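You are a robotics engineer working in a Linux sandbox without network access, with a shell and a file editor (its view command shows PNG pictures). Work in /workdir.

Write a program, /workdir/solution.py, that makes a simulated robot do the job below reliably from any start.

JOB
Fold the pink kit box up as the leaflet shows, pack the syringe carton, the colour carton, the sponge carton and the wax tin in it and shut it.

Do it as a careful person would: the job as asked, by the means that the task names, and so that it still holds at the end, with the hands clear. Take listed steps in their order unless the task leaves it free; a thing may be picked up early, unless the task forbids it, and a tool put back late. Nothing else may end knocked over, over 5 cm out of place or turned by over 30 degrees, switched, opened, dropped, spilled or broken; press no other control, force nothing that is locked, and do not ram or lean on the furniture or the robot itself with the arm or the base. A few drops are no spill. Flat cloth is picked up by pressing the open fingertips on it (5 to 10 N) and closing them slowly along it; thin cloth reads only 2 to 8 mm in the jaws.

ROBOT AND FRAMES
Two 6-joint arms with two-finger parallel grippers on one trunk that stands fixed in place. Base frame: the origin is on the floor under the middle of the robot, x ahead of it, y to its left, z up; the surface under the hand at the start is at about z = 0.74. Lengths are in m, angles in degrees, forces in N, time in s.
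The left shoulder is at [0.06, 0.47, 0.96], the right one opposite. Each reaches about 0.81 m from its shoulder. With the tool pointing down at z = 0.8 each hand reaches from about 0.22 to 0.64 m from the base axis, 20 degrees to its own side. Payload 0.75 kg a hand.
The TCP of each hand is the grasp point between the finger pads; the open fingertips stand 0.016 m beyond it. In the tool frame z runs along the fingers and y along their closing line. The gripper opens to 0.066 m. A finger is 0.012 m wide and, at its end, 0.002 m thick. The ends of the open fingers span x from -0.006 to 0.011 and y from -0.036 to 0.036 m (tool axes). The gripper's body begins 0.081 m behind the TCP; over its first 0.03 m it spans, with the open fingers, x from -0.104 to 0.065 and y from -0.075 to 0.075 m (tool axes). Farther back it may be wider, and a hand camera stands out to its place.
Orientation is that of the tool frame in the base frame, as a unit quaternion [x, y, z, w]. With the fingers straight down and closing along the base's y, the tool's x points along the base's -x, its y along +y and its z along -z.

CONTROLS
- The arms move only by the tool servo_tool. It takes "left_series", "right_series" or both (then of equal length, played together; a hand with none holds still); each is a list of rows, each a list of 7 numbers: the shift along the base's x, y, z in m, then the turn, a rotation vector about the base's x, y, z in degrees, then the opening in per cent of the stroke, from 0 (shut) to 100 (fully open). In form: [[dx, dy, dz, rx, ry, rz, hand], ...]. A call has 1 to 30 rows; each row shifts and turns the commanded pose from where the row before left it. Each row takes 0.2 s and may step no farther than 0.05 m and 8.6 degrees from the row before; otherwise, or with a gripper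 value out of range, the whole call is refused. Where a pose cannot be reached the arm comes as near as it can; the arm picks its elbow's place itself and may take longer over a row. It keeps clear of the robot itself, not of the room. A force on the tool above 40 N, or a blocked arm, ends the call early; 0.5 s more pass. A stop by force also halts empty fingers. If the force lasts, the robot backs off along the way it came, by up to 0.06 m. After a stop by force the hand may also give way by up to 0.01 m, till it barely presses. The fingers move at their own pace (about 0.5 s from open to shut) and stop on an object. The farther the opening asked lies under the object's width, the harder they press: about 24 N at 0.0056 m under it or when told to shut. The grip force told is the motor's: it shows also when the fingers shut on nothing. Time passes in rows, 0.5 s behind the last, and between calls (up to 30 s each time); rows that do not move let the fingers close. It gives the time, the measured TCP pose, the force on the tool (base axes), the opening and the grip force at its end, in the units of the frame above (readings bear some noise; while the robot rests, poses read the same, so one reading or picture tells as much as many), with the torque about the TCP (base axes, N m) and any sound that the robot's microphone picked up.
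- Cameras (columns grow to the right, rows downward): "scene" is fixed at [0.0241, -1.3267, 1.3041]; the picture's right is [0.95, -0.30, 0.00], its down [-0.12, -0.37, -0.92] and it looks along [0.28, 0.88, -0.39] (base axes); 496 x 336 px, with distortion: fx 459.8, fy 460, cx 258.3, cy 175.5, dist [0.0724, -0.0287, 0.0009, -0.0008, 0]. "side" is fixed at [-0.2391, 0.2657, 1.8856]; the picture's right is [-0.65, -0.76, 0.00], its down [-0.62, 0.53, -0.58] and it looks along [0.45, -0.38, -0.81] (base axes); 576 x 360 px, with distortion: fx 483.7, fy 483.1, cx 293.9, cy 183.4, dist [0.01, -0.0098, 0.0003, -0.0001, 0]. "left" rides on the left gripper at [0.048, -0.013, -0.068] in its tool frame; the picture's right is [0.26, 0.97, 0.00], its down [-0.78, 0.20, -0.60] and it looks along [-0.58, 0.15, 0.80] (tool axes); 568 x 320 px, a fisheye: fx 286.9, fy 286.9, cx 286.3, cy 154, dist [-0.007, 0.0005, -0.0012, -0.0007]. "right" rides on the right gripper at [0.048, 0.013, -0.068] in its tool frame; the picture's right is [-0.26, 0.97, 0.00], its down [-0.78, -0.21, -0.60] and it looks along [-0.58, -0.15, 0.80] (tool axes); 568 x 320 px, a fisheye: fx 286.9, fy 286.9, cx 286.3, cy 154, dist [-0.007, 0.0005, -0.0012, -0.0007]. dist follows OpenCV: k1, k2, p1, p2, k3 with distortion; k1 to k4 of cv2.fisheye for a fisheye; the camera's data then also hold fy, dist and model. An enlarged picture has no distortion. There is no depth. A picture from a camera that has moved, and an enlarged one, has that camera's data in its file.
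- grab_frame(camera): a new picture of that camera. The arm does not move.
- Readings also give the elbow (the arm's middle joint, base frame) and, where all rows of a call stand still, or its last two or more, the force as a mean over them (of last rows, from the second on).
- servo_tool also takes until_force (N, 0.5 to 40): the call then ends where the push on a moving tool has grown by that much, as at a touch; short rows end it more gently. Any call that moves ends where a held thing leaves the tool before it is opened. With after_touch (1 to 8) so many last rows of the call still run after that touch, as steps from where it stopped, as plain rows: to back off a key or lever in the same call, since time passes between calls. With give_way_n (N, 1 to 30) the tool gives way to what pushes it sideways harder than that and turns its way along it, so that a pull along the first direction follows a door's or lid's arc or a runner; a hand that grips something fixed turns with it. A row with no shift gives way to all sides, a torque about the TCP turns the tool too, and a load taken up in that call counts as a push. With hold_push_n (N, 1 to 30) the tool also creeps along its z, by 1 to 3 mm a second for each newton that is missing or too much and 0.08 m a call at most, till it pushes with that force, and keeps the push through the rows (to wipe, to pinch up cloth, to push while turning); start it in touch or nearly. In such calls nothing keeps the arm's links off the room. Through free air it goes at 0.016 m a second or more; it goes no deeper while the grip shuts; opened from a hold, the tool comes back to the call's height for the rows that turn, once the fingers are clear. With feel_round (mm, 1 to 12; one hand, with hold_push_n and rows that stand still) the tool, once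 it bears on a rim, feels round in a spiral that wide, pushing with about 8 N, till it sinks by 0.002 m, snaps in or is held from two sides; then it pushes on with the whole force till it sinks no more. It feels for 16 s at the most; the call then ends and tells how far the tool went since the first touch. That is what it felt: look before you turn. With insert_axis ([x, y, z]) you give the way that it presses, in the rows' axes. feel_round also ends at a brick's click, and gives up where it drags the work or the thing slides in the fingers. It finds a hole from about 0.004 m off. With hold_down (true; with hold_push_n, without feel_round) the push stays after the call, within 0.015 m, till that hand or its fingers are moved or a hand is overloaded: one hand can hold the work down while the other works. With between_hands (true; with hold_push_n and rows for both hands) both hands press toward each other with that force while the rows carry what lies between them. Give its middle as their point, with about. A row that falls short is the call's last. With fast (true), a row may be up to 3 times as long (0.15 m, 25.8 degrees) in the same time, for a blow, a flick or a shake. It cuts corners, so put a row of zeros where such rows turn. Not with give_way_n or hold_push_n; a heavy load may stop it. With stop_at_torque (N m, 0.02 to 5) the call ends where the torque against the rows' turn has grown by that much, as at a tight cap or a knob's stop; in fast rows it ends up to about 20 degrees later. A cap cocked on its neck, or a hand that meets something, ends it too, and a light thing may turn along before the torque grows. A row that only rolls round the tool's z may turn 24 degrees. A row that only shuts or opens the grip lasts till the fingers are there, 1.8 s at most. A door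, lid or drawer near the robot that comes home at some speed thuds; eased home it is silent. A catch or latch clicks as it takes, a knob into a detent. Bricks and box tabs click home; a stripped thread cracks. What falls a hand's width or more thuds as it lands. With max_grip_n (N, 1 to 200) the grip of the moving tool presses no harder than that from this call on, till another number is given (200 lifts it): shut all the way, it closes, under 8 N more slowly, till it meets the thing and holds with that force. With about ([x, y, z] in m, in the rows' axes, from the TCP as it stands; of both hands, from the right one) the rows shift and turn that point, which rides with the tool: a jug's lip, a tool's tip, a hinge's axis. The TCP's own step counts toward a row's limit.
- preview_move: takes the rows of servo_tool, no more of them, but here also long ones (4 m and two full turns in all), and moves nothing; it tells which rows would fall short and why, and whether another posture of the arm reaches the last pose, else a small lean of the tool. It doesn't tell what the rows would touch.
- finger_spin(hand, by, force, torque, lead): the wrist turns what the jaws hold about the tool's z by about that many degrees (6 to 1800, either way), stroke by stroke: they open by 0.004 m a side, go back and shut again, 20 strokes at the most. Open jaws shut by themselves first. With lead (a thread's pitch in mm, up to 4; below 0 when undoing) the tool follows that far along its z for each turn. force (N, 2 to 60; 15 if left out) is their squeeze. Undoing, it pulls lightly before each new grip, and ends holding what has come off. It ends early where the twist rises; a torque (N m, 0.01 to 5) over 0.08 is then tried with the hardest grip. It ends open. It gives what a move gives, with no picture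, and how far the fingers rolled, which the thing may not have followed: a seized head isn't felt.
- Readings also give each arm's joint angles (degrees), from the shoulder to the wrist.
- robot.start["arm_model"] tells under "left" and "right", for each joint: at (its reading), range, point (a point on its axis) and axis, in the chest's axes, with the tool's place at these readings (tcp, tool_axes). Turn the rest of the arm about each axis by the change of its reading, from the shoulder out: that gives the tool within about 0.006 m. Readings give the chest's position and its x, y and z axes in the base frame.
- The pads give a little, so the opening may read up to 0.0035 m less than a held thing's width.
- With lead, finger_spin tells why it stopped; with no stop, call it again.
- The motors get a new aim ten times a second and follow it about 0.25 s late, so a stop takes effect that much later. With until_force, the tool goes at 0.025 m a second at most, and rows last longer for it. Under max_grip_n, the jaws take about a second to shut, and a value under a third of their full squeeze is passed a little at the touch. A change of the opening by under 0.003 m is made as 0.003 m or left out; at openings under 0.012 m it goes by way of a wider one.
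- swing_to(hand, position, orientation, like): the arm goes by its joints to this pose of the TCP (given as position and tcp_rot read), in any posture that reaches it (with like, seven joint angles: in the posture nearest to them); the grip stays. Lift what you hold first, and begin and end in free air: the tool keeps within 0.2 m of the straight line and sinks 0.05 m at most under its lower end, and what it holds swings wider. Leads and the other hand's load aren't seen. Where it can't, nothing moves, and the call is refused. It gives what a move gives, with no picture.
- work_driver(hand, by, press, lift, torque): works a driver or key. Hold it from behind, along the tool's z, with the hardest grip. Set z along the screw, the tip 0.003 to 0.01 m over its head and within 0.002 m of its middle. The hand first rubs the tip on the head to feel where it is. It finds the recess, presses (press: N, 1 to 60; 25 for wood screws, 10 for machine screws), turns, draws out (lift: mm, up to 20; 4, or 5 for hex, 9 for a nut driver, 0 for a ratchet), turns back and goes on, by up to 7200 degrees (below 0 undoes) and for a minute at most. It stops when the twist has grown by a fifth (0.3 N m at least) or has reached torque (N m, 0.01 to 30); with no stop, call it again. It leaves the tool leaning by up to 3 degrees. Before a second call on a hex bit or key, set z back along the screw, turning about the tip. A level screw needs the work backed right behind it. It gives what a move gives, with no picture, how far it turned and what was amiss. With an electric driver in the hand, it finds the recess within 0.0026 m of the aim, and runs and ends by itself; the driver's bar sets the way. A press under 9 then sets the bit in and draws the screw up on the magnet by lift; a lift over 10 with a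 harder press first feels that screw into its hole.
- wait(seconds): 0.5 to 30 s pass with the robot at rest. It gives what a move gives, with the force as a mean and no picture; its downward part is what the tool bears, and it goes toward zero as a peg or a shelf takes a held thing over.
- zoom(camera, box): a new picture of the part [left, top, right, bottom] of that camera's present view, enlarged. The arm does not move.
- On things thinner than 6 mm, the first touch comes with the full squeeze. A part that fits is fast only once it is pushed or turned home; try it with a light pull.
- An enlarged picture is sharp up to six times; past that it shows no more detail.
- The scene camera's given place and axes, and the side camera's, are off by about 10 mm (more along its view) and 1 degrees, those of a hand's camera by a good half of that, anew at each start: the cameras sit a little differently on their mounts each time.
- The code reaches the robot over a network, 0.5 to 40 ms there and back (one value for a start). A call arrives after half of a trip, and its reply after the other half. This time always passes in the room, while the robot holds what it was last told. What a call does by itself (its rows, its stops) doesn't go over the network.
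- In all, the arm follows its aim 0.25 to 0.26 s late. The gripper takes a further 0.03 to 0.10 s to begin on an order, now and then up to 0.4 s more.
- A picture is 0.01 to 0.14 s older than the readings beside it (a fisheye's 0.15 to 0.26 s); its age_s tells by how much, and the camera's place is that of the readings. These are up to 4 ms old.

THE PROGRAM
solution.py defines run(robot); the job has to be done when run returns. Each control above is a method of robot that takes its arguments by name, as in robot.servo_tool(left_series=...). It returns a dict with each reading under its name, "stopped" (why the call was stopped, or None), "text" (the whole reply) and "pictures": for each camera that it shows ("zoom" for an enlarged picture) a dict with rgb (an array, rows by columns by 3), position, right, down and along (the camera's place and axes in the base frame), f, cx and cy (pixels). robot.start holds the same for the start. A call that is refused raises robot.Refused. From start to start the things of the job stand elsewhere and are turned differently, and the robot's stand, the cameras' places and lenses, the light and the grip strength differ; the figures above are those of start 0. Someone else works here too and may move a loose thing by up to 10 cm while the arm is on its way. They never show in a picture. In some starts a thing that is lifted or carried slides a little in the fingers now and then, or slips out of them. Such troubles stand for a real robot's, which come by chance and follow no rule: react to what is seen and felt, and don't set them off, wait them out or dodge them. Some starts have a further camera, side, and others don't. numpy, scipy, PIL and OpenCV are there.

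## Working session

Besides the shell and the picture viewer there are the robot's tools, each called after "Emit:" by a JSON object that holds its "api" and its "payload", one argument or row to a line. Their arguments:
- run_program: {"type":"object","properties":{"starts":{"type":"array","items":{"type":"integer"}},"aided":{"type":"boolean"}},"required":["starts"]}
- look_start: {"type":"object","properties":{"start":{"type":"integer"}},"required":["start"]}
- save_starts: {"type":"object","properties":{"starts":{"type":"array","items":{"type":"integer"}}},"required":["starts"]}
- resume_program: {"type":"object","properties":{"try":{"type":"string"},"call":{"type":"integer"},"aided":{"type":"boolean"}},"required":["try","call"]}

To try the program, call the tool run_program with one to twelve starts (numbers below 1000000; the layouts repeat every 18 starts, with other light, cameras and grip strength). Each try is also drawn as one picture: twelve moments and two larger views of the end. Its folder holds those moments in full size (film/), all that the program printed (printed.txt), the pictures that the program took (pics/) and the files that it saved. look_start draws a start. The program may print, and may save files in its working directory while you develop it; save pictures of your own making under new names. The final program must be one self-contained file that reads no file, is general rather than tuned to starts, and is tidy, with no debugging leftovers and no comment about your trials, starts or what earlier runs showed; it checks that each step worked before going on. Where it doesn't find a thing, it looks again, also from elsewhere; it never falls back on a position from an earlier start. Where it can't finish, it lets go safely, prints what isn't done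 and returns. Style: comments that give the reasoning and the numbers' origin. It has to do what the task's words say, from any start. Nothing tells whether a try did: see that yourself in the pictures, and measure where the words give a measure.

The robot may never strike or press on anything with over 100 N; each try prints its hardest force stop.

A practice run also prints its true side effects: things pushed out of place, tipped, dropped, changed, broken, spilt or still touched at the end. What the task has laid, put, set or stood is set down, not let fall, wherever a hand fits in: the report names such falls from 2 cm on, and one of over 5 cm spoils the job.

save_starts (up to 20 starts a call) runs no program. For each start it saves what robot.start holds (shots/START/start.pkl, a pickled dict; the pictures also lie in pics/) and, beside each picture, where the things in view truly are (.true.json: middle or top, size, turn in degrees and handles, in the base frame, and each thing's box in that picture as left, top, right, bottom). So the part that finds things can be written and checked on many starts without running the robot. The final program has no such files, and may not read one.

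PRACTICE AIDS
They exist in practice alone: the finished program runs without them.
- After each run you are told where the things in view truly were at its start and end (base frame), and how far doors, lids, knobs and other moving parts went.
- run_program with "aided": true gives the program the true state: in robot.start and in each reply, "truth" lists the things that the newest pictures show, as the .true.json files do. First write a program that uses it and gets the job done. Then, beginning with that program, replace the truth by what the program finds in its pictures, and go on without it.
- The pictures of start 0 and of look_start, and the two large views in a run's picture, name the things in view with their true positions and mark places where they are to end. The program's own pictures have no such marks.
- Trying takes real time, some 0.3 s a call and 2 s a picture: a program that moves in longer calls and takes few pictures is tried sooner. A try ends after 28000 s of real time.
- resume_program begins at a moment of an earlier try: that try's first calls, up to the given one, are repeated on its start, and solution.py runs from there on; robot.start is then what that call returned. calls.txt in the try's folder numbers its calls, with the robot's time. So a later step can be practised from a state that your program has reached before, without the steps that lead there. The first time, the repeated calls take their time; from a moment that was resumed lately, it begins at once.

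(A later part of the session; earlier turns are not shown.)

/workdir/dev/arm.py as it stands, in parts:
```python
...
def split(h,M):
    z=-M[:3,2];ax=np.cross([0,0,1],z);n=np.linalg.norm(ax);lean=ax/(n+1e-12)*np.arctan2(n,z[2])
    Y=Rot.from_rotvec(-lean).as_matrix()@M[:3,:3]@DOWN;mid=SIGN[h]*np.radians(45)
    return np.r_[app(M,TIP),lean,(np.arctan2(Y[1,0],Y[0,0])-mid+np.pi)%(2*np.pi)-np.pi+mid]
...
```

View /workdir/v/packed.png

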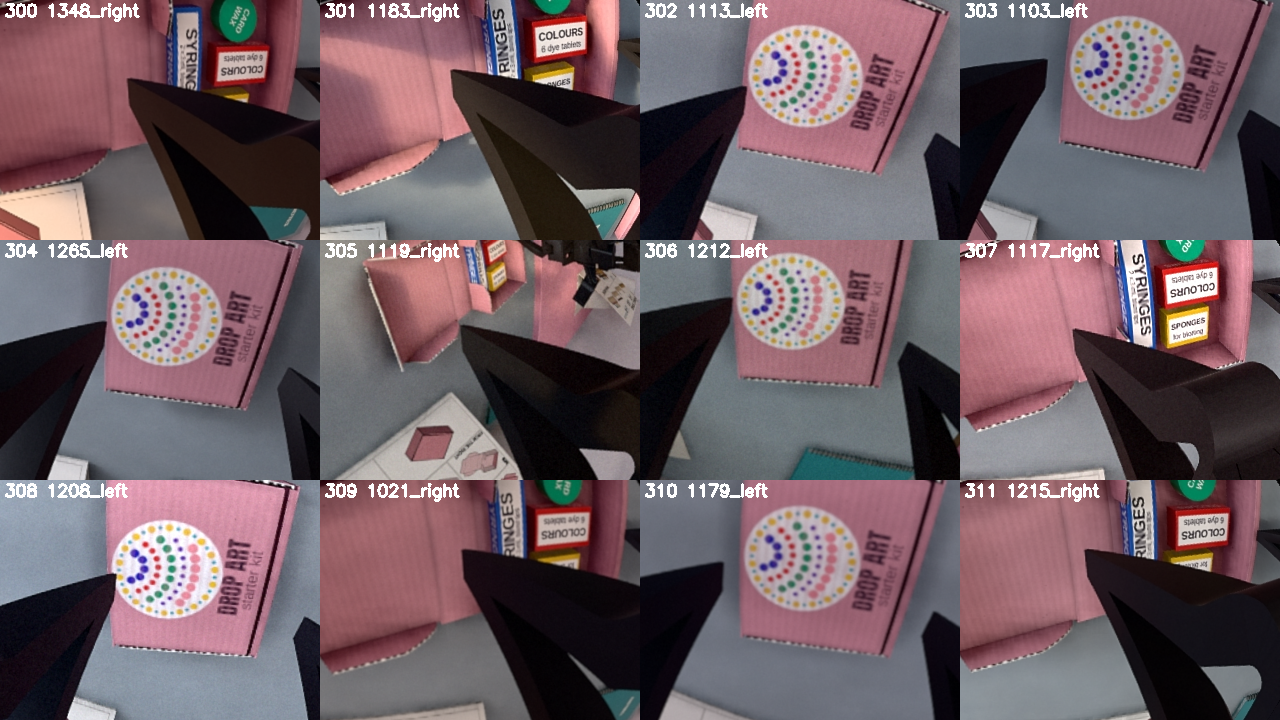

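View /workdir/v/ends.png

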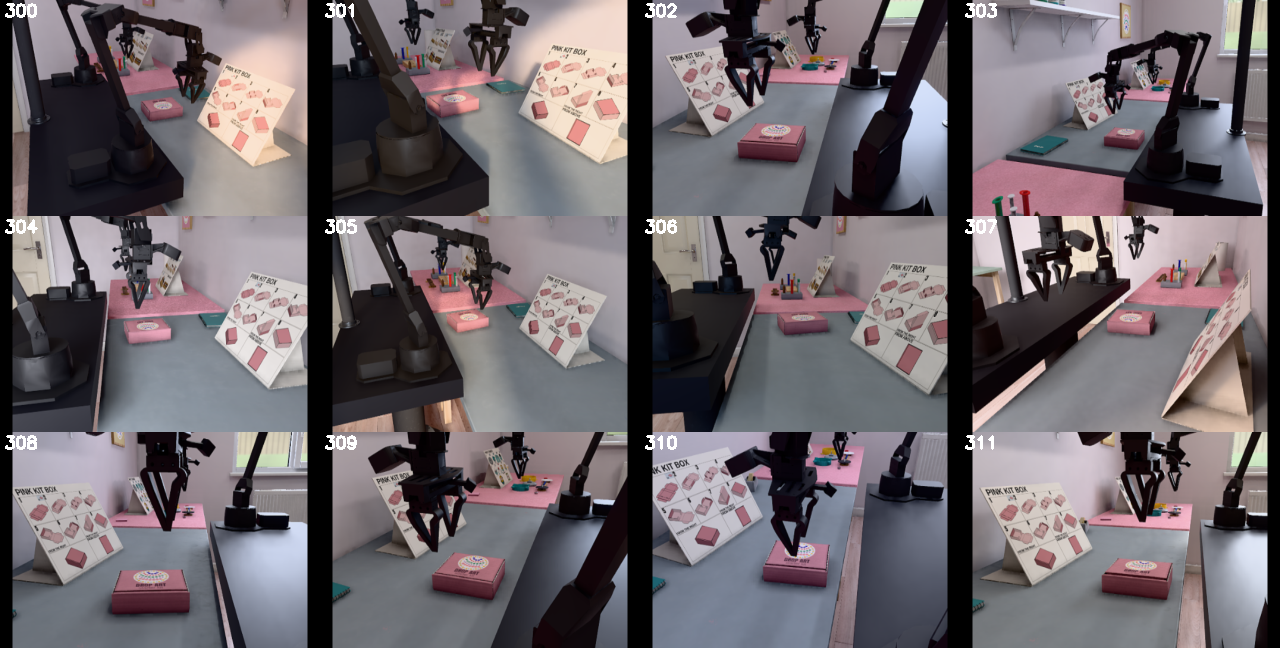

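```bash
cd /workdir; cat > /tmp/m2.py <<'EOF'
import cv2, glob, os, numpy as np
rows=[]
for s in (302,306):
    d='/workdir/runs/098_start%d'%s
    fs=sorted(glob.glob(d+'/pics/*_left.png')+glob.glob(d+'/pics/*_right.png'), key=lambda f:int(os.path.basename(f).split('_')[0]))[-8:]
    t=[]
    for f in fs:
        im=cv2.resize(cv2.imread(f),(355,200),interpolation=cv2.INTER_AREA); cv2.putText(im,'%d %s'%(s,os.path.basename(f)[:-4]),(4,192),0,0.5,(255,255,255),2); t.append(im)
    rows+=[np.hstack(t[:4]),np.hstack(t[4:])]
cv2.imwrite('/workdir/v/p2.png',np.vstack(rows))
EOF
python3 /tmp/m2.py; cmp solution.py runs/098_start311/solution.py && echo "solution.py is the file that was run"
```

```text
solution.py is the file that was run
```

View /workdir/v/p2.png

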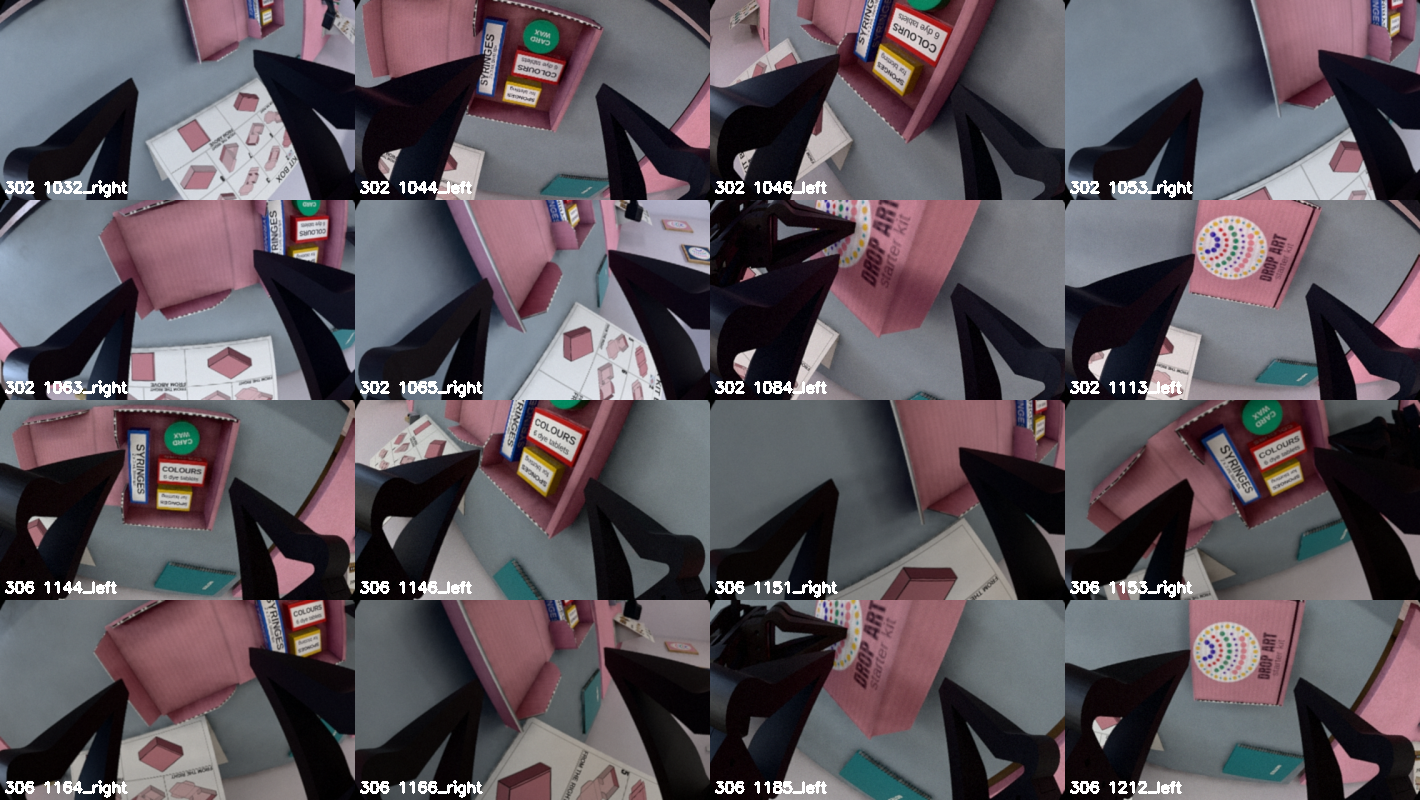

